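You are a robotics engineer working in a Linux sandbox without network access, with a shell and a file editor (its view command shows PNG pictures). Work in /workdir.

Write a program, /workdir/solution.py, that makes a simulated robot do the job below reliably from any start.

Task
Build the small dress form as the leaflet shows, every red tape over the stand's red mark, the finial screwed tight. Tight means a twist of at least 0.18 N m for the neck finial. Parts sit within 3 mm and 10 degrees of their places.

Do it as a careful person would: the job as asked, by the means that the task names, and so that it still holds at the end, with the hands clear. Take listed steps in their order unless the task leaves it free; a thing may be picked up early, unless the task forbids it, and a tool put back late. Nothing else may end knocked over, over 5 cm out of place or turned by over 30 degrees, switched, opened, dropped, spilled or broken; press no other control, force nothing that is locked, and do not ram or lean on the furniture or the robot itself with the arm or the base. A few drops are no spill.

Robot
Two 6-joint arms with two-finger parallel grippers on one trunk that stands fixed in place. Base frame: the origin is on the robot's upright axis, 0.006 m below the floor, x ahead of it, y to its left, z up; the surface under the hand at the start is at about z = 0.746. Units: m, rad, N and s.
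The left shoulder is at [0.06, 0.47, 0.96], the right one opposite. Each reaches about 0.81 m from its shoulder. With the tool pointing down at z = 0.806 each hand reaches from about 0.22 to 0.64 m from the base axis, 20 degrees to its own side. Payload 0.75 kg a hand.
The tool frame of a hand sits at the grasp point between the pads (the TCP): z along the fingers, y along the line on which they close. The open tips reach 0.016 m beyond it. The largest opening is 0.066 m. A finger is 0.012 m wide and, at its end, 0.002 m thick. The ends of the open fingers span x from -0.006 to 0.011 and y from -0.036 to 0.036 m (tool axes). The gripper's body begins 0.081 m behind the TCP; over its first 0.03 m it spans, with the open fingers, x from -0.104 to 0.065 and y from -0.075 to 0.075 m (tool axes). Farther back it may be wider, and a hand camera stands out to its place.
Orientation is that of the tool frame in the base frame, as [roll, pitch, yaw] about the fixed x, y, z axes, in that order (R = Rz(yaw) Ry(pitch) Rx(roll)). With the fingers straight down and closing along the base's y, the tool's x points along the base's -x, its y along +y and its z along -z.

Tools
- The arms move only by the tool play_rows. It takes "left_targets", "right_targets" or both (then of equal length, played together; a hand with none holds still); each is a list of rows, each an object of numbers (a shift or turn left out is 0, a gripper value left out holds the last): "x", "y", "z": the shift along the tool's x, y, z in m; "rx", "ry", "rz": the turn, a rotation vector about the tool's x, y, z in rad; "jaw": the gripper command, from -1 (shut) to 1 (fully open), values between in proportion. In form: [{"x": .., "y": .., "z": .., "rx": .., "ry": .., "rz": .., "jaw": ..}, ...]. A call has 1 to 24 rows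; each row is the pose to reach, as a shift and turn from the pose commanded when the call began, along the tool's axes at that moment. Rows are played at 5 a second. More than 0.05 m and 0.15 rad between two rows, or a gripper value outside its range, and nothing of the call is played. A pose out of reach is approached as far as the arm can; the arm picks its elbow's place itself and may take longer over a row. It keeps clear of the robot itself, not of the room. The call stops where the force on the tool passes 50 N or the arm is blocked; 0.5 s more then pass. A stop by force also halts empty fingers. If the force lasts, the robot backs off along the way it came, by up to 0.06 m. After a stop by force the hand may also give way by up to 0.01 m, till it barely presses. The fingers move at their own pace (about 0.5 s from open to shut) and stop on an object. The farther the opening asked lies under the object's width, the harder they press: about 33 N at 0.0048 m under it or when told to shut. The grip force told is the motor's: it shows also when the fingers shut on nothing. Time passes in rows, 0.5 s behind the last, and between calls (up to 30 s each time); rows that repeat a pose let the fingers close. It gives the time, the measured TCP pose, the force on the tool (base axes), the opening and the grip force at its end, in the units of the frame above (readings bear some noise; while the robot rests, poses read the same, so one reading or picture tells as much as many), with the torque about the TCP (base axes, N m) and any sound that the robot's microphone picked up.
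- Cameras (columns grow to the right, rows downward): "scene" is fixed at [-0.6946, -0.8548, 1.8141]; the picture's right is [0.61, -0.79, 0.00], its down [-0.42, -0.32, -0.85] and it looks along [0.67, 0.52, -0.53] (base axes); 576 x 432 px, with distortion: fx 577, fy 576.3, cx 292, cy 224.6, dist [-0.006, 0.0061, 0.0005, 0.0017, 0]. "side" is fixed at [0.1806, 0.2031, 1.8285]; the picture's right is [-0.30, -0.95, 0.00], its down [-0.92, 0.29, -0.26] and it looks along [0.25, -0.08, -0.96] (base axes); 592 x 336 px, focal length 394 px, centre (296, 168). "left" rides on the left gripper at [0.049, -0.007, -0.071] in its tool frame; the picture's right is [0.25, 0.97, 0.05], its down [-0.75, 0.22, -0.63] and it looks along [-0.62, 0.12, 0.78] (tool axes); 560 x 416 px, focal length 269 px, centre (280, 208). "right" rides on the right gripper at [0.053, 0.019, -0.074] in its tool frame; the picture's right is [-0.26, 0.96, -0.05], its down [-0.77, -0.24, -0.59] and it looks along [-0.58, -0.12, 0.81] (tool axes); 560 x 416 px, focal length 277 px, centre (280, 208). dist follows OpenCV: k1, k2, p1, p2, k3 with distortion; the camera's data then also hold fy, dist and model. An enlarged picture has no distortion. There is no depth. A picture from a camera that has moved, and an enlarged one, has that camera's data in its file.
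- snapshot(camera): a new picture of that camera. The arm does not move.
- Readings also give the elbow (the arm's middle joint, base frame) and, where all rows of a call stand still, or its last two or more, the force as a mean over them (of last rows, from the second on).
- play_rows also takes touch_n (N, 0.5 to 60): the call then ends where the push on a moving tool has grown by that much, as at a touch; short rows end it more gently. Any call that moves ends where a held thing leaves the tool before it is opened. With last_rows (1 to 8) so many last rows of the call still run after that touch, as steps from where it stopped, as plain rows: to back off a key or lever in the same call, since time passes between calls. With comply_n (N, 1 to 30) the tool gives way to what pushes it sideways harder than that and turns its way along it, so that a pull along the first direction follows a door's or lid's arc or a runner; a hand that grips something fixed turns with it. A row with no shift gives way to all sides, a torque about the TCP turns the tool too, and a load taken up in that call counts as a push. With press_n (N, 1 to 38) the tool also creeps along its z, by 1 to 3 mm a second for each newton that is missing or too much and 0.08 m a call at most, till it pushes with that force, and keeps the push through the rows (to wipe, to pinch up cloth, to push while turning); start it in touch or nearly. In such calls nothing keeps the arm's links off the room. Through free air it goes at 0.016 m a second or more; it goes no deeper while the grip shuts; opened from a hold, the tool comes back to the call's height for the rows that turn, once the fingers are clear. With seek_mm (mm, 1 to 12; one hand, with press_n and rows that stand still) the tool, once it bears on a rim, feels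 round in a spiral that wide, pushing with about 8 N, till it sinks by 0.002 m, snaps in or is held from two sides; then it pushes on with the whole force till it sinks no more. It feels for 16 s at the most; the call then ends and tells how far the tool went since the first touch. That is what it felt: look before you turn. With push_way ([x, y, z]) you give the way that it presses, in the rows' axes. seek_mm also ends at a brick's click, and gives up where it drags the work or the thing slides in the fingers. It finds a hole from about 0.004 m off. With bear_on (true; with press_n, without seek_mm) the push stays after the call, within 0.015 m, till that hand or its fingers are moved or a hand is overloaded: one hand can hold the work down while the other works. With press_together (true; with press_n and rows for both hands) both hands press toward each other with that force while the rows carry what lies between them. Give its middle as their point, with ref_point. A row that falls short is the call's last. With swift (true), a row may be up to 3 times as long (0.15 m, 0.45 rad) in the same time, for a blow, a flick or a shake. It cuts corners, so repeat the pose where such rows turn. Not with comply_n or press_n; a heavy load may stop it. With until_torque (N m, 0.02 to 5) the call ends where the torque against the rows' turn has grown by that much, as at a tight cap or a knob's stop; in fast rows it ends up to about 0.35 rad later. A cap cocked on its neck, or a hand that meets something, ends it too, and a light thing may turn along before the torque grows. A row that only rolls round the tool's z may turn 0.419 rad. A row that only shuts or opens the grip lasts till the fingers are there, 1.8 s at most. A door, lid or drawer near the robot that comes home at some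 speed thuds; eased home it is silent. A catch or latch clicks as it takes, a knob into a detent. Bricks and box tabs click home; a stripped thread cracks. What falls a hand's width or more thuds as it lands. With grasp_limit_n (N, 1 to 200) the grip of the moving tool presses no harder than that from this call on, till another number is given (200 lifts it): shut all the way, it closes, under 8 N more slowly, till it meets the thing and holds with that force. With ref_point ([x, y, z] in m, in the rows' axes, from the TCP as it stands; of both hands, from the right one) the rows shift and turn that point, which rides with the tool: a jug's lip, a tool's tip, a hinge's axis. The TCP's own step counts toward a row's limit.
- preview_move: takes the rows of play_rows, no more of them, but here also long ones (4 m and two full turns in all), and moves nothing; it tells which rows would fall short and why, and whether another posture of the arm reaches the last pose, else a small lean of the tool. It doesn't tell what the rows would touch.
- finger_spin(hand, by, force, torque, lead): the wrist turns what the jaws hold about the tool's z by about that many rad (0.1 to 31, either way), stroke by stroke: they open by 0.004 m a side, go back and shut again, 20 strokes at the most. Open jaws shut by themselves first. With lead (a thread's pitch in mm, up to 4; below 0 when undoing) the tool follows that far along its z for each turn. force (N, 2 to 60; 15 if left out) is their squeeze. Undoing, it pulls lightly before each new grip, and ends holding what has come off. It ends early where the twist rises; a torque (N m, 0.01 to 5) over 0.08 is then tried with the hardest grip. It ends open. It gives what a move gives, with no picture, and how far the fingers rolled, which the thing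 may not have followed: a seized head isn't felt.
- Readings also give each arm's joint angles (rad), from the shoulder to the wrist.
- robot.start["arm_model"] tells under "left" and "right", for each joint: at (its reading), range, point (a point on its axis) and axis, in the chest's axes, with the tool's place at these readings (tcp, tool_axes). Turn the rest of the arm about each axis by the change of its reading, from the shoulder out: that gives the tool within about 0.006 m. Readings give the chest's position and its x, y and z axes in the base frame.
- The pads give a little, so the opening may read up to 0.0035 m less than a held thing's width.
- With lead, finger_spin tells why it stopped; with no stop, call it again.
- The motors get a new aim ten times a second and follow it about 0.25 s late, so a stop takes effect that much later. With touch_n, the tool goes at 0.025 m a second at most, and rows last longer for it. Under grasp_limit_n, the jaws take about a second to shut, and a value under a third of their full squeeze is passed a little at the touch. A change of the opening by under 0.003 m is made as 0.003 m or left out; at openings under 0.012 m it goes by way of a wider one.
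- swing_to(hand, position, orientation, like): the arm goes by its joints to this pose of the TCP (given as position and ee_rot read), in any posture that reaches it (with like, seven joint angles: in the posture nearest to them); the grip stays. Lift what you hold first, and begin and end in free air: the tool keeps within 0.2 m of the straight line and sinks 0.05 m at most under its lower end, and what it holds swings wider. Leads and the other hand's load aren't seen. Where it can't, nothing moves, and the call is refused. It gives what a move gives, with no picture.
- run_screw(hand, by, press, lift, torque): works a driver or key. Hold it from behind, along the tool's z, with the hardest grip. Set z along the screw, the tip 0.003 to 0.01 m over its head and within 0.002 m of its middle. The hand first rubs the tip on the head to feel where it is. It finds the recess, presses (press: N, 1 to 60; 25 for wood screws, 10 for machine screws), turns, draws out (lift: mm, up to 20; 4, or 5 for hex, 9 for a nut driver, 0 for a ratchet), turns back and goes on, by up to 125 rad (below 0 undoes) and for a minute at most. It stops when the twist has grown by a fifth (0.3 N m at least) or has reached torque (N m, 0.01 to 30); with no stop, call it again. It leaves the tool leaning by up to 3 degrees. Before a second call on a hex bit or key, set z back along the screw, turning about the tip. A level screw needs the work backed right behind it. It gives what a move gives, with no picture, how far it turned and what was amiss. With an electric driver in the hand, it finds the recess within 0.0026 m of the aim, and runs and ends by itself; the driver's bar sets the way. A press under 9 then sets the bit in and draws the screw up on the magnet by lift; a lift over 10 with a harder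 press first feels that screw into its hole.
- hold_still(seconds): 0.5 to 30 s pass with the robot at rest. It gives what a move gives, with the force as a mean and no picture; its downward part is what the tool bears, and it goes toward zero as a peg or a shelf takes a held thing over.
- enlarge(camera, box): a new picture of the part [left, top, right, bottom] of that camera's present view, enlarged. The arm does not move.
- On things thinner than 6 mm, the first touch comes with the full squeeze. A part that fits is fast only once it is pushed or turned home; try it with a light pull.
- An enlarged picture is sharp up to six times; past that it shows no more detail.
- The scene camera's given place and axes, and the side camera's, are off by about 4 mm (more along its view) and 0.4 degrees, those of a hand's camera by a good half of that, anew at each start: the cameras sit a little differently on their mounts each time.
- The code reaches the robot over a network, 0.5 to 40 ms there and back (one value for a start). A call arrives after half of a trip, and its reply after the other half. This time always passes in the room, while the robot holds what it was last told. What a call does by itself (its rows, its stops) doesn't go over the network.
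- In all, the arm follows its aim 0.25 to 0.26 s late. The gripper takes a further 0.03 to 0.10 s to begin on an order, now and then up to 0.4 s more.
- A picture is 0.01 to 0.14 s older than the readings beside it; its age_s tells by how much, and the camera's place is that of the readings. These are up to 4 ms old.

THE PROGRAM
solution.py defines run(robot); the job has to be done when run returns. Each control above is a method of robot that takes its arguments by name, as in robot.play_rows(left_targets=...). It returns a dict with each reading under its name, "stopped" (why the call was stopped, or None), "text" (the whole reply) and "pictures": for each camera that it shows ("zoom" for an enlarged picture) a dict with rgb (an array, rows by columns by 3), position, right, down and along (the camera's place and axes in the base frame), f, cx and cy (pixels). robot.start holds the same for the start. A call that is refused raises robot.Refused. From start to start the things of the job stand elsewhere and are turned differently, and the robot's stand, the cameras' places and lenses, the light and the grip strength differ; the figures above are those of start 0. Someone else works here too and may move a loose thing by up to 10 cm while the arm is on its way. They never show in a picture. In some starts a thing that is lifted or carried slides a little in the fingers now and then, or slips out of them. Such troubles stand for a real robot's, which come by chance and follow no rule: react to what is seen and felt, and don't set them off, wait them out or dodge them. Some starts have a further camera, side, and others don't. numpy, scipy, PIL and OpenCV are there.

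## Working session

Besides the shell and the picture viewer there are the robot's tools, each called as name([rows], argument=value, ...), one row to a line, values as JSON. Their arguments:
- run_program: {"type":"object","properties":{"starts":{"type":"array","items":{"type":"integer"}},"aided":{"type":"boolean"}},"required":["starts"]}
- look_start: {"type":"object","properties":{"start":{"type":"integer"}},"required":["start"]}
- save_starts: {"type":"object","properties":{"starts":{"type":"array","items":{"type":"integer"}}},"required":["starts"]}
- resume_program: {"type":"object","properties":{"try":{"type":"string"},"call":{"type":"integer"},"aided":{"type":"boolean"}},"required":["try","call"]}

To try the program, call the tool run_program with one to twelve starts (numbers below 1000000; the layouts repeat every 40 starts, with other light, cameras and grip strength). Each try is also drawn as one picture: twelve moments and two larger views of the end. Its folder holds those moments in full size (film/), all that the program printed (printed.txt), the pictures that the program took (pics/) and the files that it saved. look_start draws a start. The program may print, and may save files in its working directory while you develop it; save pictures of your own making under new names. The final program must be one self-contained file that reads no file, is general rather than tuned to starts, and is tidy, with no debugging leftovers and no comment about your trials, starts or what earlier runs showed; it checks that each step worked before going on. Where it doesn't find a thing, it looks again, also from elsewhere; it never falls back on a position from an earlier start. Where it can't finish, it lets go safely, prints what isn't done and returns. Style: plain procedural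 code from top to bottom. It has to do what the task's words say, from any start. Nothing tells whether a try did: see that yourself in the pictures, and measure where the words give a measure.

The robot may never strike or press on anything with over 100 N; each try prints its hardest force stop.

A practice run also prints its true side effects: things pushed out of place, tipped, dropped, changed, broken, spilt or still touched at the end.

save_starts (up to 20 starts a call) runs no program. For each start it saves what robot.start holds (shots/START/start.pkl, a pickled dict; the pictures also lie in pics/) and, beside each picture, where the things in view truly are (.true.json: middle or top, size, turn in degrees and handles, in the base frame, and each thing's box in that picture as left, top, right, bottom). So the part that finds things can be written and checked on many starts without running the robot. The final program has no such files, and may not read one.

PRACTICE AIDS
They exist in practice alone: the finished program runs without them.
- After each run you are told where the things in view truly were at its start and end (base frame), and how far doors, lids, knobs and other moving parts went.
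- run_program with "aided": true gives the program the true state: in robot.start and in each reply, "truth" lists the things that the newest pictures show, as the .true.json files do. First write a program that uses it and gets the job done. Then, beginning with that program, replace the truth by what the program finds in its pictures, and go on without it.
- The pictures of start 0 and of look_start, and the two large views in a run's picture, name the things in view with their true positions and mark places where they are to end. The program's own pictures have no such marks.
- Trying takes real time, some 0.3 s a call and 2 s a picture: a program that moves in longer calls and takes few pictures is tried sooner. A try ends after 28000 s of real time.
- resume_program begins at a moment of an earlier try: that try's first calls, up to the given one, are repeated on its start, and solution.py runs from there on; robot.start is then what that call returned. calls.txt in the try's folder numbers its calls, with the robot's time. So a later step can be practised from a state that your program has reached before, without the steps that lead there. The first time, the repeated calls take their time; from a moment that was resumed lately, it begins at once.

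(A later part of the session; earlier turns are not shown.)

```bash
cd /workdir && cat src/55_map.py src/60_move.py src/65_look.py
```

```text
# ---------------------------------------------------------------- what is in the way

def cell_centres():
    return MAP_CORNER + CELL * np.indices(MAP_CELLS[:2]).transpose(1, 2, 0)


def sample_map(grid, points):
    return ndimage.map_coordinates(grid, np.moveaxis((points[..., :2] - MAP_CORNER) / CELL, -1, 0), order=1, mode="nearest")


def shows(view, mask, points):
    uv, depth = project(view, points)
    return (depth > 0.02) & inside(view, uv) & lookup(mask, uv)


def table_axes(bare):
    """Unit vectors toward the table's back and along it, from the run of its borders."""
    smooth = ndimage.gaussian_filter(ndimage.binary_fill_holes(bare).astype(float), 3)
    slope = (ndimage.sobel(smooth, 0) + 1j * ndimage.sobel(smooth, 1)) * (cell_centres()[..., 0] > DECK_FRONT + 0.08)
    angles = np.radians(np.arange(-45, 45))
    angle = max(angles, key=lambda a: (abs(slope) * np.exp(12 * (np.cos(4 * (np.angle(slope) - a)) - 1))).sum())
    return rot_z(angle)[:2, :2].T


def build_map(job):
    """Takes for free only the space through which a camera has seen a bare top, and keeps the distance to the rest."""
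    z, xy = job["model"][TABLE], cell_centres()
    views = [dict(view, T=camera_pose(job, view["hand"], view["q"])) for view in job["views"]]
    ground = np.dstack([xy, np.full(xy.shape[:2], z)])
    bare = np.any([shows(view, view["bare"], ground) for view in views], 0)
    for x, y, radius, _ in posts(job):
        bare |= norm(xy - [x, y]) < radius + 0.012
    labels, _ = ndimage.label(ndimage.binary_opening(ndimage.binary_closing(bare, np.ones((3, 3))), iterations=2))
    bare = labels == 1 + np.bincount(labels.ravel())[1:].argmax()
    back, along = table_axes(bare)
    depth, width = xy @ back, xy @ along
    before, behind = depth < depth[bare].min() + 0.025, depth > depth[bare].max() + 0.01
    beside = ~before & ~behind & (width < width[bare].min() + 0.02) & (width > width[bare].min() - 0.4)
    clear = bare | before
    for view in views:
        zone = (sample_map(beside * 1.0, on_level(view, pixel_grid(view), z)) > 0.5) & ~view["hidden"] & (view["rgb"][..., 1] > 80)
        if zone.sum() > 8000:
            view["bare"] = view["bare"] | like_tint(view, common_tints(tint(view)[zone & ~view["bare"]])[0]) & zone
            clear |= shows(view, view["bare"], ground) & beside
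    clear = ndimage.binary_closing(clear, np.ones((3, 3))) | (xy[..., 0] < DECK_FRONT + 0.03)
    heights = CELL * np.arange(MAP_CELLS[2])
    solid = ~clear[..., None] & (heights < TALLEST_THING)
    cells = np.argwhere(solid)
    points = np.r_[MAP_CORNER, z] + CELL * cells
    solid[tuple(cells[np.any([shows(view, view["bare"], points) for view in views], 0)].T)] = False
    labels, _ = ndimage.label(solid)
    solid &= np.isin(labels, labels[..., 0])
    solid |= behind[..., None] | (xy[..., :1] < DECK_FRONT) & (z + heights < DECK_TOP)
    for hand in HANDS:
        solid |= (norm(xy - SHOULDER[hand][:2]) < 0.065)[..., None] & (z + heights < SHOULDER[hand][2] + 0.03)
    job["room"] = (ndimage.distance_transform_edt(~solid) - ndimage.distance_transform_edt(solid) - 0.5 + solid) * CELL
    job["table"] = ndimage.distance_transform_edt(bare & (xy[..., 0] > DECK_FRONT)) * CELL


def part_balls(job, name):
    """Balls that cover a part, in its own frame."""
    mesh = MESH[name]
    across = mesh["rows"][:, 2:].max()
    spread = max(mesh["radius"] - across, 0)
    balls = [(x, 0, z * mesh["height"], across + 0.002) for x in {-spread, spread} for z in (0.25, 0.75)]
    return np.array(balls) * job["model"][SCALE]


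def posts(job, skip=()):
    """Upright cylinders (x, y, radius, top) that cover the stand and the parts that are not in a hand."""
    scale, found = job["model"][SCALE], []
    for name, T in job["places"].items():
        if name in skip:
            continue
        top = carry(T, MESH[name]["V"] * scale)[..., 2].max()
        if name == "stand":
            found += [(*T[:2, 3], MESH[name]["radius"] * scale, T[2, 3] + 0.01), (*T[:2, 3], 0.006, top)]
        else:
            found += [(*carry(T, ball[:3])[:2], ball[3] - 0.002, top) for ball in part_balls(job, name)]
    return np.unique(np.round(found, 4).reshape(-1, 4), axis=0)


def arm_balls(job, hand, q, jaws, load=None):
    """Centres and radii of balls that cover the arm, with its load (a part's name and its pose in the tool) last."""
    T, elbow, wrist, _ = links(hand, q + job["model"][OFFSETS[hand]])
    finger = FINGER_BALLS + [0, jaws / 2, 0, 0]
    balls = np.r_[HAND_BALLS, finger, finger * [1, -1, 1, 1]]
    if load:
        held = part_balls(job, load[0])
        balls = np.r_[balls, np.c_[carry(load[1], held[:, :3]), held[:, 3]]]
    steps = np.linspace(0.15, 1, 7)[:, None]
    centres = np.concatenate([wrist[..., None, :] * (1 - steps) + elbow[..., None, :] * steps,
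                              balls[:, :3] @ np.swapaxes(T[..., :3, :3], -1, -2) + T[..., None, :3, 3]], -2)
    return carry(foot_error(job, hand), centres), np.r_[np.full(len(steps), LINK_RADIUS), balls[:, 3]]


def gaps(job, centres, skip=()):
    """Distance from each point to the nearest thing, the table's top left aside."""
    cells = np.moveaxis((centres - np.r_[MAP_CORNER, job["model"][TABLE]]) / CELL, -1, 0)
    gap = ndimage.map_coordinates(job["room"], cells, order=1, mode="nearest")
    for x, y, radius, top in posts(job, skip):
        out, above = np.hypot(centres[..., 0] - x, centres[..., 1] - y) - radius, centres[..., 2] - top
        gap = np.minimum(gap, np.where((out > 0) & (above > 0), np.hypot(out, above), np.maximum(out, above)))
    return gap



def ball_gaps(job, hand, q, jaws, load=None, skip=()):
    """How far each of the arm's balls keeps from the table and the things, and their radii."""
    centres, radii = arm_balls(job, hand, q, jaws, load)
    return np.minimum(gaps(job, centres, skip), centres[..., 2] - job["model"][TABLE]) - radii, radii


def slack(job, hand, q):
    """How far the arm, with what it holds, would keep from everything, for joint angles of any leading shape."""
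    return ball_gaps(job, hand, q, opening(job, hand), job["held"][hand])[0].min(-1)


# ---------------------------------------------------------------- moving

def steps_between(A, B, shift, turn):
    twist = twist_between(A, B)
    count = int(max(norm(twist[:3]) / shift, norm(twist[3:]) / turn)) + 1
    return [nudged(A, twist * (k + 1) / count) for k in range(count)]


def play(job, hand, aims, jaws=None, **options):
    """Plays the aims as rows. False where the robot stopped short of them."""
    poses = [job["aim"][hand]]
    for aim in aims:
        poses += steps_between(poses[-1], aim, 0.048, 0.145)
    jaw = {} if jaws is None else {"jaw": float(np.clip(2 * jaws / FULL_OPENING - 1, -1, 1))}
    for part in np.array_split(poses[1:], (len(poses) + 22) // 24):
        rows = [dict(zip(("x", "y", "z", "rx", "ry", "rz"), twist_between(np.eye(4), step).tolist()), **jaw)
                for step in inverse(job["aim"][hand]) @ part]
        reply = job["readings"] = job["robot"].play_rows(**{hand + "_targets": rows}, **options)
        job["aim"][hand] = part[-1]
        if reply["stopped"] or any("out of reach" in key for key in reply):
            job["aim"][hand] = read_pose(reply, hand)
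            return False
    return True


def follow(job, hand, path, free=True, **options):
    """Leads the joints along a path. In free air, what they miss at its end trims the next move."""
    aims, last = [], joints(job, hand)
    for q in path:
        T, elbow, wrist, _ = links(hand, q)
        reach = ((T[:3, 3] + elbow + wrist) / 3 - SHOULDER[hand])[:2] @ unit((wrist - SHOULDER[hand])[:2])
        way = job["way"][hand] = np.clip(job["way"][hand] + (q - last) / 0.0015, -1, 1)
        aims.append(forward(hand, q + job["trim"][hand] + np.array([1, reach]) @ (SAG + FRICTION * way)))
        last = q
    if not play(job, hand, aims + aims[-1:], **options):
        return False
    if free:
        job["trim"][hand] = np.clip(0.9 * job["trim"][hand] + 0.6 * (last - joints(job, hand)), -0.03, 0.03)
    return True


def go_straight(job, hand, T, step=0.012, **options):
    poses = np.array(steps_between(tool_pose(job, hand), T, step, 8 * step))
    return follow(job, hand, joints_for(job, hand, poses), **options)


def settle(job, hand, T, tolerance):
    """Creeps up on a pose close by till the readings agree with it."""
    for _ in range(8):
        miss = twist_between(tool_pose(job, hand), T)
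        if norm(miss * [1, 1, 0.6, 0.04, 0.04, 0.04]) < tolerance:
            return True
        if not follow(job, hand, [joints_for(job, hand, T)]):
            return False
    return norm(miss[:3]) < 3 * tolerance


def set_jaws(job, hand, width):
    play(job, hand, [job["aim"][hand]], jaws=width)


def joint_line(a, b, step):
    return np.linspace(a, b, int(norm((b - a) * LEVERS) / step) + 2)[1:]


def find_way(job, hand, goal):
    """Corners of a short way to the goal that keeps off everything, or None. Ways are checked only when they are the shortest."""
    ends = np.array([joints(job, hand), goal])
    tools = forward(hand, ends)
    stops = [backward(hand, raised(backed(tools, back), up)) for back in (0, 0.06, 0.14) for up in (0.03, 0.1, 0.2, 0.3)]
    spread = job["random"].normal(0, [0.5, 0.5, 0.4, 0.4, 0.4, 0.4], (100, 6)) - [0, 0.4, 0, 0, 0, 0]
    stops = np.concatenate(stops + [[HOME], np.linspace(*ends, 100) + spread])
    stops = np.r_[ends, stops[(joint_room(stops) > 0) & (slack(job, hand, stops) > 0.01)]]
    cost = norm((stops[:, None] - stops) * LEVERS) + 0.02
    at_ends, checked = slack(job, hand, ends) - 0.004, set()
    while True:
        length, before = dijkstra(cost, indices=1, return_predecessors=True)
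        if np.isinf(length[0]):
            return None
        way = [0]
        while way[-1] != 1:
            way.append(before[way[-1]])
        for a, b in sorted(set(zip(way, way[1:])) - checked):
            line = joint_line(stops[a], stops[b], 0.01)
            needed = np.minimum(0.025, (at_ends + 0.15 * norm((line[:, None] - ends) * LEVERS)).min(1))
            if (slack(job, hand, line) < needed).any():
                cost[a, b] = cost[b, a] = np.inf
                break
            checked.add((a, b))
        else:
            return stops[way]


def go(job, hand, goal):
    """Takes the arm to these joint angles, round whatever is in the way."""
    way = find_way(job, hand, goal)
    return way is not None and follow(job, hand, np.concatenate([joint_line(a, b, 0.024) for a, b in zip(way, way[1:])]))


def park(job, hand):
    """Folds the arm at its own side. The closing swing makes its aim known exactly."""
    if not go(job, hand, HOME) and not go(job, hand, HOME):
        raise RuntimeError(f"the {hand} arm cannot fold away")
    aim = job["aim"][hand]
    job["readings"] = job["robot"].swing_to(hand=hand, position=aim[:3, 3].tolist(), like=np.insert(HOME, 2, 0).tolist(),
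                                            orientation=Rotation.from_matrix(aim[:3, :3]).as_euler("xyz").tolist())


def use(job, hand):
    """Gives the work space to this hand."""
    if norm((joints(job, OTHER[hand]) - HOME) * LEVERS) > 0.05:
        park(job, OTHER[hand])


def rise(job, hand):
    """Lifts the hand straight up above everything, leaning it outward where the arm needs that."""
    T = tool_pose(job, hand)
    outward = unit(np.cross(T[:3, 3] - SHOULDER[hand], UP))
    goals = np.array([nudged(T, np.r_[UP * (SURVEY_HEIGHT - 0.02 - T[2, 3]), outward * lean]) for lean in np.arange(0, 0.8, 0.05)])
    go_straight(job, hand, goals[np.argmax(joint_room(joints_for(job, hand, goals)) > 0)], 0.02, free=False, jaws=FULL_OPENING)


# ---------------------------------------------------------------- looking

def picture_pose(picture):
    axes = np.c_[picture["right"], picture["down"], picture["along"]]
    return pose(Rotation.from_matrix(axes).as_matrix(), picture["position"])


def view_of(job, hand, picture, q):
    """The picture as seen from where the hand is at joint angles q, with a mask of what the fingers hide."""
    view = dict(rgb=picture["rgb"].astype(np.float32), f=picture["f"], c=np.array([picture["cx"], picture["cy"]]) - 0.5,
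                hand=hand, q=q, T=camera_pose(job, hand, q))
    return dict(view, hidden=finger_mask(view, true_pose(job, hand, q), opening(job, hand)))


def blank_view(job, hand):
    """The camera's present field of view, without a new picture."""
    return view_of(job, hand, job["lens"][hand], joints(job, hand))


def look(job, hand, at=None, reach=0.0):
    """A new picture by the hand's camera; with `at`, enlarged on what lies within `reach` of that point."""
    if at is None:
        picture = job["robot"].snapshot(camera=hand)["pictures"][hand]
    else:
        whole = blank_view(job, hand)
        (uv, depth), size = project(whole, at), np.array(whole["rgb"].shape[1::-1])
        half = size * np.clip(reach * whole["f"] / max(depth, 0.02) / size[1], 0.085, 0.49)
        uv = np.clip(uv, half, size - 1 - half)
        picture = job["robot"].enlarge(camera=hand, box=np.r_[uv - half, uv + half].astype(int).tolist())["pictures"]["zoom"]
    return view_of(job, hand, picture, backward(hand, picture_pose(picture) @ inverse(job["mount"][hand])))


def behind(job, view, things):
    """The view with these things (name, pose) masked as well."""
    masks = [cv2.dilate(silhouette(view, name, T, job["model"][SCALE]), np.ones((7, 7), np.uint8)) for name, T in things]
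    return dict(view, hidden=np.any(masks + [view["hidden"]], 0))


def best_fit(job, view, guesses, radius):
    """The guess (name, pose) that fits the picture best within `radius` of its place, if it fits well."""
    scale = job["model"][SCALE]
    zooms = (0.96, 1, 1.04) if job["calibrated"] else np.exp(np.arange(-3, 4) * 0.05)
    fits = [fit_shape(view, name, T, scale, LOOSE_FIT, 2.5) for _, name, T in search_shapes(view, guesses, scale, radius, zooms)[:5]]
    fit = max(filter(None, fits), key=lambda fit: fit["score"], default=None)
    if fit and fit["score"] > (0.78 if fit["name"] == "finial" else 0.66) and fit["share"] > (0.25 if fit["name"] == "stand" else 0.65):
        return fit
    return None


def ways_round(job, name, T):
    """The poses in which the part has nearly the same outline, and how much speaks for each."""
    poses = spun(T, circle(LOOK_ALIKES[name]))
    return poses, np.interp(yaw_of(poses), circle(144), job["votes"][name], period=2 * np.pi)


def way_round_known(job, name):
    votes = np.sort(ways_round(job, name, job["places"][name])[1])
    return votes[-1] > 0.3 or (votes[:-1] < -0.25).all()


def note(job, view, fit):
    """Takes in a fit of a thing that stands on the table: which way its red mark faces, its place, and the sighting."""
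    name, known = fit["name"], job["places"].get(fit["name"])
    if known is None or job["calibrated"] and norm(known[:2, 3] - fit["T"][:2, 3]) > 0.007:
        job["moves"][name] += 1
        job["votes"][name] = np.zeros(144)
    for T in spun(fit["T"], circle(LOOK_ALIKES[name])):
        _, uv, normals, kinds = expected_edges(view, name, T, fit["scale"])
        mark = np.isin(kinds, (TAPE, DIAMOND)) & visible(view, uv)
        if mark.sum() >= (12 if name == "stand" else 5):
            vote = find_edges(view, uv[mark], normals[mark], kinds[mark], max(3, 4 * view["px_per_mm"]))[1].mean() - 0.4
            job["votes"][name] += vote * (abs(wrap(circle(144) - yaw_of(T))) <= min(0.3, np.pi / LOOK_ALIKES[name]))
    poses, votes = ways_round(job, name, fit["T"])
    if votes.max() > votes[0]:
        fit = fit_shape(view, name, poses[votes.argmax()], fit["scale"], LOOSE_FIT, 4) or fit
    job["sightings"].append(dict(sighting_from(view, fit), spot=(name, job["moves"][name])))
    if job["calibrated"]:
        calibrate(job)
    job["places"][name] = on_table(job, sighted_pose(job, job["sightings"][-1]))


def on_table(job, T):
    return pose(rot_z(yaw_of(T)), np.r_[T[:2, 3], job["model"][TABLE]])


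def scan(job, hand, names):
    """Looks closely at each patch in the camera's view that may be one of these things."""
    view = look(job, hand)
    if not job["calibrated"]:
        job["tint"][hand] = table_tint([v for v in job["views"] if v["hand"] == hand] + [view], job["model"][TABLE])
    view["bare"] = like_tint(view, job["tint"][hand])
    job["views"].append(view)
    for blob in blobs(view, job["tint"][hand], job["model"][TABLE]):
        radius, foot = blob["radius"], np.r_[blob["place"][:2], job["model"][TABLE]]
        guesses = [(name, pose(rot_z(yaw), foot)) for name in names for yaw in circle(24)[:SEARCH_TURNS[name]]
                   if (radius < 0.025 if MESH[name]["radius"] < 0.02 else radius > 0.017)]
        if guesses and all(norm(T[:2, 3] - foot[:2]) > 0.025 for name, T in job["places"].items() if name not in names):
            close = look(job, hand, blob["place"], 0.085 if blob["shade"] < 0.9 and radius > 0.022 else 0.058 if radius > 0.02 else 0.04)
            fit = best_fit(job, close, guesses, 0.012 + 0.6 * radius)
            if fit:
                note(job, close, fit)


def confirm(job, hand, name):
    """Checks from where the hand is that a thing stands about where it is thought to, and measures its place anew."""
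    T = job["places"][name]
    view = look(job, hand, T[:3, 3] + 0.018 * UP, 0.018 + 1.1 * MESH[name]["radius"])
    distance = norm(T[:3, 3] - view["T"][:3, 3])
    nearer = [(n, P) for n, P in job["places"].items() if norm(P[:3, 3] - view["T"][:3, 3]) < distance]
    if job["held"][hand]:
        nearer.append((job["held"][hand][0], tool_pose(job, hand) @ job["held"][hand][1]))
    view = behind(job, view, nearer)
    fit = best_fit(job, view, [(name, T)], 0.012)
    if fit:
        note(job, view, fit)
    return fit is not None


def go_and_see(job, target, hands=HANDS, facing=np.zeros(3), skip=()):
    """Takes a hand to a new clear view of the target, from the side `facing` if it can. Gives the hand, or None."""
    rng, options = job["random"], []
    for hand in hands:
        R = pointing(rng.uniform(-np.pi, np.pi, 3000), rng.uniform(0.8, 2.8, 3000), rng.normal(0, 0.8, 3000))
        clear = rng.choice([(-0.7, -0.45, 1), (0.7, -0.45, 1)] if job["held"][hand] else [(0, -0.3, 1)], 3000)
        ray = np.einsum("nij,nj->ni", R @ job["mount"][hand][:3, :3], unit(clear))
        eye = target - ray * rng.uniform(0.18, 0.42, (3000, 1))
        q = joints_for(job, hand, pose(R, eye - R @ job["mount"][hand][:3, 3]))
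        q, eye, ray = (a[(joint_room(q) > 0.03) & (ray[:, 2] < -0.45)] for a in (q, eye, ray))
        blocked = gaps(job, target + (eye - target)[:, None] * np.linspace(0.2, 1, 15)[:, None], skip).min(1) < 0.015
        stale = sum(np.exp(-norm(eye - before) / 0.12) for before in job["viewpoints"][-4:])
        cost = 0.3 * norm((q - joints(job, hand)) * LEVERS) + 3 * norm(eye - target) - 2 * ray @ -facing + abs(ray[:, 2] + 0.8) + blocked + 2 * stale
        free = slack(job, hand, q) > 0.035
        options += [(c, hand, a, e) for c, a, e in zip(cost[free], q[free], eye[free])]
    for _, hand, q, eye in sorted(options, key=lambda option: option[0])[:5]:
        use(job, hand)
        if go(job, hand, q):
            job["viewpoints"].append(eye)
            return hand
    return None


def find(job, name, near=None):
    """Searches the table for a thing: round the place where it was last, then wherever it was looked at least."""
    job["places"].pop(name, None)
    cells = cell_centres()[ndimage.binary_dilation(ndimage.binary_fill_holes(job["table"] > 0), iterations=2)]
    cells = np.c_[cells, np.full(len(cells), job["model"][TABLE] + 0.015)]
    interest = 1 + 3.0 * (gaps(job, cells) < 0) if near is None else 0.03 + np.exp(-(norm(cells[:, :2] - near[:2]) / 0.12) ** 2)
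    for _ in range(16):
        targets = job["random"].choice(cells, 150)
        covered = np.exp(-(norm(targets[:, None] - cells) / 0.1) ** 2)
        best = (covered @ interest).argmax()
        interest = interest * (1 - 0.75 * covered[best])
        hand = go_and_see(job, targets[best])
        if hand:
            scan(job, hand, [n for n in THINGS if n not in job["places"]])
        if name in job["places"]:
            return
    raise RuntimeError(f"the {name} cannot be found")


def make_sure_of(job, name):
    """Looks at a thing from further sides till it is clear where its red mark is."""
    for attempt in range(8):
        if way_round_known(job, name):
            return
        poses, votes = ways_round(job, name, job["places"][name])
        facing = -poses[np.argsort(-votes)[attempt % 2]][:3, 1]
        hand = go_and_see(job, poses[0][:3, 3] + 0.015 * UP, facing=facing, skip=(name,))
        if hand and not confirm(job, hand, name) and attempt % 3 == 2:
            find(job, name, poses[0][:3, 3])
    raise RuntimeError(f"the red mark of the {name} cannot be seen")


def survey(job):
    """Looks the table over with both hands, calibrates the arms on what they see, and maps what is in the way."""
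    for hand in HANDS:
        for x, y, heading, dip in SURVEY:
            T = pose(pointing(np.radians(heading) * SIDE[hand], np.radians(dip)), [x, y * SIDE[hand], SURVEY_HEIGHT])
            if go(job, hand, backward(hand, T)):
                scan(job, hand, THINGS)
        park(job, hand)
    if len(job["sightings"]) < 6:
        raise RuntimeError("the parts cannot be made out")
    calibrate(job)
    job["calibrated"], job["places"] = True, {}
    job["sightings"] = [s for s in job["sightings"] if s["misfit"] < 8]
    for sighting in sorted(job["sightings"], key=lambda s: s["score"] - 0.05 * s["misfit"]):
        job["places"][sighting["name"]] = on_table(job, sighted_pose(job, sighting))
    build_map(job)
    for name in THINGS:
        if name not in job["places"]:
            find(job, name)
            build_map(job)
```

```bash
cd /workdir && cat src/70_plan.py src/80_do.py src/88_job.py
```

```text
# ---------------------------------------------------------------- choosing hands and grips

def grips(job, name, skews=(0.0,)):
    """Tool poses, in the part's frame, that take it across its narrow side with the fingertips clear of its foot."""
    steep = np.sin(GRIP_DIPS) > 0.8
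    reach_down = 0.016 * np.sin(GRIP_DIPS) + np.maximum(0.011 * np.cos(GRIP_DIPS), -0.005 * np.cos(GRIP_DIPS)) + 0.004
    back = np.where(steep, np.maximum(reach_down - GRIP_HEIGHT[name], 0) / np.sin(GRIP_DIPS), 0.005)
    z = np.maximum(GRIP_HEIGHT[name], reach_down - back * np.sin(GRIP_DIPS))
    found = []
    for heading in np.add.outer(circle(LOOK_ALIKES[name]), skews).ravel():
        closing = rot_z(heading)[:, 1]
        across = MESH[name]["V"] @ closing * job["model"][SCALE]
        if np.ptp(across) < FULL_OPENING - 0.005:
            found.append(backed(pose(pointing(heading, GRIP_DIPS), closing * (across.max() + across.min()) / 2 + z[:, None] * UP), back))
    return np.concatenate(found)


def jaws_for(name):
    return 0.052 if MESH[name]["radius"] < 0.02 else FULL_OPENING


def effort(job, hand, name, tools):
    """How awkward it is to pass through a list of tool poses (each of any leading shape); infinite if it can't be done."""
    q = joints_for(job, hand, np.stack(tools, -3))
    room = joint_room(q).min(-1)
    possible = (room > 0) & (abs(np.diff(q, axis=-2)).max((-1, -2)) < 0.8)
    cost = np.full(room.shape, np.inf)
    if possible.any():
        gap, radii = ball_gaps(job, hand, q[possible], jaws_for(name), skip=(name,))
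        ease = gap / (0.0015 + 0.25 * radii)
        crowded = np.where(ease.min((-1, -2)) > 1, 0.1 * np.exp(1 - ease).sum(-1).max(-1), np.inf)
        cost[possible] = np.exp(-room[possible] / 0.1) + crowded
    return cost


def spins(name, places):
    """The poses that amount to the same for this part, along a new axis."""
    return spun(places[..., None, :, :], circle(24 if name in ROUND else 1))


def table_effort(job, hand, name, places, grip):
    """The effort to take or leave the part at places on the table, for each of its spins and each grip."""
    T = spins(name, places)[..., None, :, :] @ grip
    return effort(job, hand, name, [backed(T, APPROACH), backed(T, APPROACH / 2), T, raised(T, LIFT)])


def seat(job, name):
    return raised(job["places"]["stand"], SEAT[name] * job["model"][SCALE])


def rod_above(job, name):
    """The length of rod that stands above the part's seat."""
    return (MESH["stand"]["height"] - SEAT[name]) * job["model"][SCALE]


def rod_effort(job, hand, name, grip):
    """The effort to bring the part down the rod and let it go, for each of its spins and each grip."""
    T = spins(name, seat(job, name))[:, None] @ grip
    way = [raised(T, height) for height in np.linspace(rod_above(job, name) + HOVER, 0, 6)]
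    cost = effort(job, hand, name, way + [backed(T, APPROACH / 2)] + [backed(T, APPROACH)] * (name not in ORDER[-2:]))
    return np.where((grip[:, 2, 2] < -0.995) | (name != "finial"), cost, np.inf)


def table_spots(job, margin):
    spots = cell_centres()[job["table"] > margin]
    return np.c_[spots, np.full(len(spots), job["model"][TABLE])]


def stopovers(job, name):
    """Free places where the part can be set down for a new grip, and the least effort from each to its seat."""
    radius, rng, grip = MESH[name]["radius"] * job["model"][SCALE], job["random"], grips(job, name)
    spots = table_spots(job, radius + 0.025)
    reach = np.array([norm((spots - SHOULDER[hand])[:, :2]) for hand in HANDS])
    good = (gaps(job, spots + 0.008 * UP, (name,)) > radius + 0.015) & (reach.min(0) < 0.68) & (reach.min(0) > 0.25)
    spots = spots[good][np.argsort(reach.max(0)[good] + rng.uniform(0, 4, good.sum()))[:40]]
    places = pose(rot_z(circle(1 if name in ROUND else 12) + rng.uniform(0, 1, (len(spots), 1))), spots[:, None]).reshape(-1, 4, 4)
    at_place = np.hstack([table_effort(job, hand, name, places, grip).min(1) for hand in HANDS])
    from_grip = np.hstack([rod_effort(job, hand, name, grip).min(0) for hand in HANDS])
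    for _ in range(3):
        from_place = NEW_GRIP + (at_place + from_grip).min(1)
        from_grip = np.minimum(from_grip, (at_place + from_place[:, None]).min(0, initial=np.inf))
    return places, from_place


def choose_grip(job, name):
    """The hand and tool pose with which to take the part so that it gets to its seat most easily; None if it can't."""
    grip = grips(job, name, (0.0,) if name in ROUND else GRIP_SKEWS)
    skew = np.minimum(abs(grip[:, 0, 1]), abs(grip[:, 1, 1])) * (1 if name == "neck" else 3)
    taking = np.array([table_effort(job, hand, name, job["places"][name], grip) for hand in HANDS]) + skew
    taking += job["random"].uniform(0, 0.3, taking.shape) * job["failures"]
    cost = taking + np.array([rod_effort(job, hand, name, grip).min(0, keepdims=True) for hand in HANDS])
    if cost.min() > taking.min() + NEW_GRIP:
        places, onward = stopovers(job, name)
        for h, k in np.argwhere(taking.min(1) < np.sort(taking.min(1), None)[:17][-1]):
            leaving = table_effort(job, HANDS[h], name, places, grip[k:k + 1]).min((1, 2))
            cost[h, :, k] = np.minimum(cost[h, :, k], taking[h, :, k] + (leaving + onward).min(initial=np.inf))
    h, spin, k = np.unravel_index(cost.argmin(), cost.shape)
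    return (HANDS[h], spins(name, job["places"][name])[spin] @ grip[k]) if np.isfinite(cost.min()) else None


def choose_stopover(job, hand):
    """Where to set the held part down for a new grip."""
    name, held = job["held"][hand]
    places, onward = (np.concatenate(pair) for pair in zip(stopovers(job, name), stopovers(job, name)))
    cost = table_effort(job, hand, name, places, inverse(held)[None])[..., 0] + np.minimum(onward, 10)[:, None]
    if np.isinf(cost.min(initial=np.inf)):
        raise RuntimeError(f"there is no room to set the {name} down")
    return spins(name, places)[np.unravel_index(cost.argmin(), cost.shape)]


def move_places(job, stand):
    """All places as they would be with the stand, and what is on it, at this pose."""
    on_rod = {name: raised(stand, SEAT[name] * job["model"][SCALE]) for name in job["mounted"]}
    return {**job["places"], "stand": stand, **on_rod}


def stand_grips(job):
    """By what the stand can be held low down, and the tool poses for that in the stand's frame."""
    if "hip" in job["mounted"]:
        return "hip", raised(grips(job, "hip"), SEAT["hip"] * job["model"][SCALE] - 0.008)
    height = SEAT[ORDER[len(job["mounted"])]] * job["model"][SCALE] + 0.022
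    return "column", backed(pose(pointing(circle(4)[:, None], GRIP_DIPS), height * UP), 0.005).reshape(-1, 4, 4)


def choose_stand_move(job, name):
    """A short slide of the stand after which the part can be taken and put on: the hand, its grip and the stand's goal."""
    stand, rng, radius = job["places"]["stand"], job["random"], MESH["stand"]["radius"] * job["model"][SCALE]
    spots = rng.permutation(table_spots(job, radius + 0.02))
    way = np.linspace(stand[:3, 3], spots, 12) + 0.008 * UP
    spots = spots[(gaps(job, way, ["stand"] + job["mounted"]) > radius + np.linspace(0, 0.02, 12)[:, None]).all(0)]
    twists = np.c_[rng.choice(np.r_[spots - stand[:3, 3], np.zeros((20, 3))], 1200), rng.normal(0, 0.6, (1200, 1)) * UP]
    lengths = 5 * norm(twists[:, :3]) + 0.3 * abs(twists[:, 5])
    handle, holds = stand_grips(job)
    grip = {part: grips(job, part) for part in (name, "finial")}
    any_grip = grips(job, name, (0.0,) if name in ROUND else GRIP_SKEWS)
    least, best = np.inf, None
    for length, twist in zip(np.sort(lengths), twists[lengths.argsort()]):
        if length > least:
            break
        after = dict(job, places=move_places(job, nudged(stand, twist)))
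        mounting = {part: min(rod_effort(after, hand, part, grip[part]).min() for hand in HANDS) for part in grip}
        cost = length + 2 * mounting[name] + min(mounting["finial"], 0.5)
        if cost < least:
            cost += min(table_effort(after, hand, name, job["places"][name], any_grip).min() for hand in HANDS)
        for hand in HANDS if cost < least else ():
            tools = np.array([nudged(stand, share * twist) @ holds for share in np.linspace(0, 1, 7)])
            q = joints_for(job, hand, tools)
            smooth = (joint_room(q).min(0) > 0) & (abs(np.diff(q, axis=0)).max((0, 2)) < 0.8)
            smooth &= ball_gaps(job, hand, q, FULL_OPENING, skip=["stand"] + job["mounted"])[0].min((0, 2)) > 0.008
            ends = [effort(state, hand, handle, [backed(T, APPROACH), backed(T, APPROACH / 2), T]) for state, T in ((job, tools[0]), (after, tools[-1]))]
            total = np.where(smooth, cost + ends[0] + ends[1], np.inf)
            if total.min() < least:
                least, best = total.min(), (hand, holds[total.argmin()], after["places"]["stand"])
    return best


# ---------------------------------------------------------------- handling the parts

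def see_in_hand(job, hand, name, T):
    """Where a part that should be at T, between the fingers, is seen to be; None if it isn't there."""
    view = look(job, hand, carry(T, UP * MESH[name]["height"] / 2), 0.015 + 1.2 * MESH[name]["radius"])
    fit = fit_shape(view, name, T, job["model"][SCALE], CLOSE_FIT, 3)
    return fit["T"] if fit and fit["score"] > 0.5 else None


def check_grip(job, hand):
    """Measures how the part sits in the fingers now. False if it has left them."""
    name, held = job["held"][hand]
    tool = tool_pose(job, hand)
    if opening(job, hand) < 0.008:
        job["held"][hand] = None
        return False
    T = see_in_hand(job, hand, name, tool @ held)
    if T is not None:
        job["held"][hand] = (name, inverse(tool) @ T)
    return True


def take(job, hand, name, tool):
    """Goes to the part, looks once more from close by, grips it and lifts it. False if it isn't in the hand then."""
    grip = inverse(job["places"][name]) @ tool
    use(job, hand)
    if not go(job, hand, joints_for(job, hand, backed(tool, APPROACH))) or not confirm(job, hand, name):
        return False
    tool = job["places"][name] @ grip
    go_straight(job, hand, backed(tool, 0.05), jaws=jaws_for(name))
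    settle(job, hand, backed(tool, 0.05), 0.0012)
    go_straight(job, hand, tool, 0.008)
    T = see_in_hand(job, hand, name, job["places"][name]) if settle(job, hand, tool, 0.0012) else None
    if T is None:
        back_off(job, hand)
        return False
    job["held"][hand] = (name, inverse(tool_pose(job, hand)) @ T)
    del job["places"][name]
    set_jaws(job, hand, 0)
    go_straight(job, hand, raised(tool, LIFT))
    return check_grip(job, hand)


def back_off(job, hand, distance=APPROACH):
    go_straight(job, hand, backed(tool_pose(job, hand), distance), free=False)
    set_jaws(job, hand, FULL_OPENING)


def let_go(job, hand, distance=APPROACH):
    """Stops pressing, opens the fingers and draws them back. Gives the pose in which the part was left."""
    name, held = job["held"][hand]
    go_straight(job, hand, tool_pose(job, hand), free=False)
    T, job["held"][hand] = tool_pose(job, hand) @ held, None
    set_jaws(job, hand, jaws_for(name))
    back_off(job, hand, distance)
    return T


def tool_for(job, hand, T):
    """The tool pose that brings the held part to T."""
    return T @ inverse(job["held"][hand][1])


def held_pose(job, hand):
    return tool_pose(job, hand) @ job["held"][hand][1]


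def set_down(job, hand, place):
    """Stands the held part on the table."""
    name = job["held"][hand][0]
    arrived = go(job, hand, joints_for(job, hand, tool_for(job, hand, raised(place, LIFT))))
    if not check_grip(job, hand) or not arrived:
        return False
    go_straight(job, hand, tool_for(job, hand, raised(place, 0.01)))
    go_straight(job, hand, tool_for(job, hand, raised(place, -0.003)), 0.003, free=False)
    job["places"][name] = on_table(job, let_go(job, hand))
    job["moves"][name] += 1
    job["votes"][name] = 0.5 * (abs(wrap(circle(144) - yaw_of(place))) < 0.5)
    return confirm(job, hand, name)


def look_at_stand(job, hands):
    target = job["places"]["stand"][:3, 3] + 0.015 * UP
    hand = go_and_see(job, target, hands, skip=["stand"] + job["mounted"])
    return hand is not None and confirm(job, hand, "stand")


def hover_over_rod(job, hand):
    """Brings the held part over the rod's tip. Gives the pose in which it is to be seated, or None."""
    name, held = job["held"][hand]
    look_at_stand(job, [hand])
    cost = rod_effort(job, hand, name, inverse(held)[None])
    goal = spins(name, seat(job, name))[cost.argmin()]
    arrived = go(job, hand, joints_for(job, hand, tool_for(job, hand, raised(goal, rod_above(job, name) + HOVER))))
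    return goal if check_grip(job, hand) and arrived else None


def lower(job, hand, goal, height, step):
    """Lowers the held part to a height over its goal. Gives how far above that height it has stopped."""
    go_straight(job, hand, tool_for(job, hand, raised(goal, height)), step, free=False)
    return held_pose(job, hand)[2, 3] - goal[2, 3] - height


def centre_over_tip(job, hand, goal, top):
    for height in (0.014, 0.008, 0.004):
        go_straight(job, hand, tool_for(job, hand, raised(goal, top + height)), 0.005)
    settle(job, hand, tool_for(job, hand, raised(goal, top + 0.004)), 0.0009)


def thread_on(job, hand):
    """Brings the held block down the rod onto its seat and lets it go."""
    name = job["held"][hand][0]
    goal, top = hover_over_rod(job, hand), rod_above(job, name)
    if goal is None:
        return False
    centre_over_tip(job, hand, goal, top)
    if lower(job, hand, goal, top - 0.022, 0.002) > 0.005:
        raise RuntimeError("jam")
    for height in np.arange(top - 0.07, 0, -0.05):
        lower(job, hand, goal, height, 0.006)
    lower(job, hand, goal, -0.006, 0.004)
    let_go(job, hand, APPROACH / 2 if name == "neck" else APPROACH)
    job["places"][name] = seat(job, name)
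    job["mounted"].append(name)
    return True


# ---------------------------------------------------------------- the job

def new_job(robot):
    """All that is known of the robot and the work; the steps keep it up to date."""
    def each_hand(value):
        return {hand: value(hand) for hand in HANDS}

    start = robot.start
    lens = each_hand(lambda hand: start["pictures"][hand])
    return dict(
        robot=robot, readings=start, random=np.random.default_rng(0), lens=lens,
        mount=each_hand(lambda hand: inverse(read_pose(start, hand)) @ picture_pose(lens[hand])),
        aim=each_hand(lambda hand: read_pose(start, hand)), trim=each_hand(lambda hand: np.zeros(6)),
        way=each_hand(lambda hand: np.zeros(6)), held=each_hand(lambda hand: None),
        model=PRIOR.copy(), calibrated=False, sightings=[], views=[], viewpoints=[], tint={},
        places={}, moves=dict.fromkeys(THINGS, 0), votes={}, mounted=[], failures=0,
        room=np.ones(MAP_CELLS) * (CELL * np.arange(MAP_CELLS[2]) - TALLEST_THING))
```

```bash
cd /workdir && cat dev/mk.sh dev/dbg.py dev/hooks.py dev/t8.py dev/lib.py
```

```text
#!/bin/bash
cd /workdir; if [ -z "$1" ]; then cat src/*.py > solution.py; else cat src/*.py dev/dbg.py dev/hooks.py dev/$1.py > solution.py; fi; python3 -c "import solution"; rm -rf __pycache__

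# ================= DEV ONLY =================
import time,pickle,traceback,functools
LONG=dict(zip(THINGS,['dress form stand','turned column','hip block','waist block','bust block','shoulder block','neck block','neck finial']))
DEV=dict(T={},depth=0,n=0,job=None,t0=time.process_time(),keep=[])
def log(*a):
    with open('log.txt','a') as f, np.printoptions(precision=2,suppress=True,linewidth=250): print(' '*DEV['depth'],*[round(float(x),4) if isinstance(x,(float,np.floating)) else x for x in a],file=f)
class Spy:
    def __init__(s,r): s.r=r; s.start=r.start; s.Refused=r.Refused; DEV['T'].update({t['name']:t for t in r.start.get('truth',[])})
    def __getattr__(s,k):
        def call(**kw):
            DEV['n']+=1; r=getattr(s.r,k)(**kw); DEV['fresh']={t['name'] for t in r.get('truth') or []}
            DEV['T'].update({t['name']:t for t in r.get('truth') or []})
            odd={a:v for a,v in r.items() if not a.startswith(('left_','right_','chest')) and 'allow' not in a and a not in('time_s','text','pictures','truth','stops so far') and v is not None}
            if odd and k not in('snapshot','enlarge'): log('ODD',DEV['n'],k,odd)
            return r
        return call
def tru(job,n):
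    r=job['robot']
    if 'truth' not in r.start: return None
    for c in('side','scene','left','right'):
        if c=='side' and not job.get('side'): continue
        r.snapshot(camera=c)
        if LONG[n] in DEV['fresh']: break
    return DEV['T'][LONG[n]]
def show(job,n,msg=''):
    t=tru(job,n)
    if t: log('TRUE',msg,n,t['centre'],'yaw',t['yaw'],'tilt',t['tilt'],t['foot_top_z'])
    return t
def err(job,n,T,fresh=True):
    t=tru(job,n) if fresh else DEV['T'].get(LONG[n])
    if not t: return ''
    c=carry(T,UP*MESH[n]['height']*job['model'][SCALE]/2+[0,(MESH[n]['rows'][:,3].max()-MESH[n]['rows'][:,2].max())/2,0])
    return np.r_[(c-t['centre'])*1000,np.degrees(wrap(yaw_of(T)-np.radians(t['yaw'])))*(n not in ROUND),t['tilt']].round(1)
def draw(view,fit,size=300,text=''):
    P,N,tg,K,M=fit['edges']; uv=project(view,carry(fit['T'],P*fit['scale']))[0]
    c=(uv.min(0)+uv.max(0))/2; h=(uv.max(0)-uv.min(0)).max()*0.65; k=size/(2*h)
    rgb=view['rgb'].copy(); rgb[view['hidden']&~ndimage.binary_erosion(view['hidden'])]=(255,255,0)
    im=cv2.warpAffine(rgb.astype(np.uint8)[:,:,::-1],np.array([[k,0,size/2-k*c[0]],[0,k,size/2-k*c[1]]]),(size,size),flags=cv2.INTER_CUBIC)
    for u,m in zip((uv-c)*k+size/2,M): cv2.circle(im,tuple((u*16).astype(int)),18,(255,0,0) if m>0.5 else (0,0,255),-1,cv2.LINE_AA,4)
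    cv2.putText(im,'%s %s %.2f %.2f'%(text,fit['name'],fit['score'],fit['share']),(2,12),0,0.42,(0,255,255))
    return im
def dump(job,name='job.pkl'):
    pickle.dump({k:([] if k=='views' else {a:b for a,b in v.items() if a!='pictures'} if k=='readings' else v.astype(np.float16) if k=='room' else v) for k,v in job.items() if k!='robot'},open(name,'wb'))
def traced(f):
    @functools.wraps(f)
    def g(job,*a,**k):
        log('>',f.__name__,*[x for x in a if isinstance(x,str)],'call',DEV['n'],'t %.0f'%job['readings']['time_s'],'cpu %.0f'%(time.process_time()-DEV['t0'])); DEV['depth']+=1
        try: r=f(job,*a,**k)
        finally: DEV['depth']-=1
        if r is False: log('< FALSE',f.__name__)
        return r
    return g
def trace(*names):
    for n in names: globals()[n]=traced(globals()[n])
def begin(robot):
    job=new_job(Spy(robot)); job['side']='side' in robot.start['pictures']; DEV['job']=job
    for h in HANDS: rise(job,h)
    for h in HANDS: park(job,h)
    return job
trace('survey','find','make_sure_of','take','set_down','thread_on','look_at_stand','hover_over_rod')
DEV['ims']=[]
_fit=fit_shape
def fit_shape(view,*a):
    f=_fit(view,*a)
    if f and (DEV.get('view') is not view or f['score']>DEV['fit']['score']): DEV['view'],DEV['fit']=view,f
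    return f
def keep(text):
    if DEV.get('view') is None: return None
    DEV['ims'].append(draw(DEV['view'],DEV['fit'],240,'%d %s'%(DEV['n'],text))); return round(DEV['fit']['score'],2),round(DEV['fit']['share'],2)
_confirm=confirm
def confirm(job,hand,name):
    DEV['view']=None; r=_confirm(job,hand,name); log('confirm',hand,name,r,*(keep('c') or ()),'misfit %.1f'%job['sightings'][-1]['misfit'],err(job,name,job['places'][name],False)); return r
_sih=see_in_hand
def see_in_hand(job,hand,name,T):
    DEV['view']=None; r=_sih(job,hand,name,T); log('in hand',name,*(keep('h') or ()),'opening',opening(job,hand),*(() if r is None else ('moved',(twist_between(T,r)*np.repeat([1000,57.3],3)).round(1),'err',err(job,name,r,LONG[name] not in DEV['fresh'])))); return r
_lower=lower
def lower(job,hand,goal,height,step):
    r=_lower(job,hand,goal,height,step); log('lower %.0f lag %.1f'%(height*1000,r*1000),(held_pose(job,hand)[:2,3]-goal[:2,3])*1000,job['readings'][hand+'_ft_force']); return r
_cot=centre_over_tip
def centre_over_tip(job,hand,goal,top):
    r=_cot(job,hand,goal,top); n=job['held'][hand][0]; log('AT TIP call',DEV['n'],'read miss',(held_pose(job,hand)[:2,3]-goal[:2,3])*1000,'part err',err(job,n,held_pose(job,hand)),'stand err',err(job,'stand',job['places']['stand'])); return r
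def sheets():
    I=DEV['ims']
    for k in range(0,len(I),35):
        P=I[k:k+35]; P=P+[P[0]*0]*(-len(P)%7); cv2.imwrite('fits%d.jpg'%(k//35),np.vstack([np.hstack(P[i:i+7]) for i in range(0,len(P),7)]))
def run(robot):
    job=begin(robot)
    try:
        survey(job); log('scale',job['model'][SCALE],'n',len(job['sightings'])); dump(job,'job0.pkl')
        for n in THINGS: make_sure_of(job,n)
        for n in ORDER:
            for i in range(4):
                h,T=choose_grip(job,n)
                if not take(job,h,n,T): find(job,n,T[:3,3]); make_sure_of(job,n); continue
                if np.isinf(rod_effort(job,h,n,inverse(job['held'][h][1])[None]).min()): set_down(job,h,choose_stopover(job,h)); continue
                if n=='finial':
                    g=hover_over_rod(job,h); centre_over_tip(job,h,g,rod_above(job,n)); job['goal']=g; break
                if thread_on(job,h): show(job,n); break
    except Exception: log(traceback.format_exc())
    dump(job); sheets()
import glob,os
exec(''.join(open(f).read() for f in sorted(glob.glob('/workdir/src/*.py'))+['/workdir/dev/dbg.py']))
from common import truth,start,pics,PARTS
from mont import mont
import json,sys
np.set_printoptions(linewidth=200,suppress=True,precision=2)
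NOM=np.array([[120,120,250],[32,32,45],[82,53.5,45],[72.2,48.6,41],[74,51.9,38],[80,46.7,33],[30,27.55,19],[25.1,25.1,28]])/1000
def true_scale(s):
    T=truth(s%40); S=np.array([T[n]['size'] for n in PARTS]); return (S*NOM).sum()/(NOM**2).sum()
def mkview(p):
    return dict(T=picture_pose(p),f=p['f'],c=np.array([p['cx'],p['cy']])-0.5,rgb=p['rgb'].astype(np.float32),hidden=np.zeros(p['rgb'].shape[:2],bool))
def fileview(f):
    p=json.load(open(f[:-4]+'.json')); p['rgb']=cv2.imread(f)[:,:,::-1]; return mkview(p)
def loadjob(run,name='job.pkl'):
    j=pickle.load(open(f'/workdir/runs/{run}/{name}','rb')); j['room']=j['room'].astype(float); return j
```

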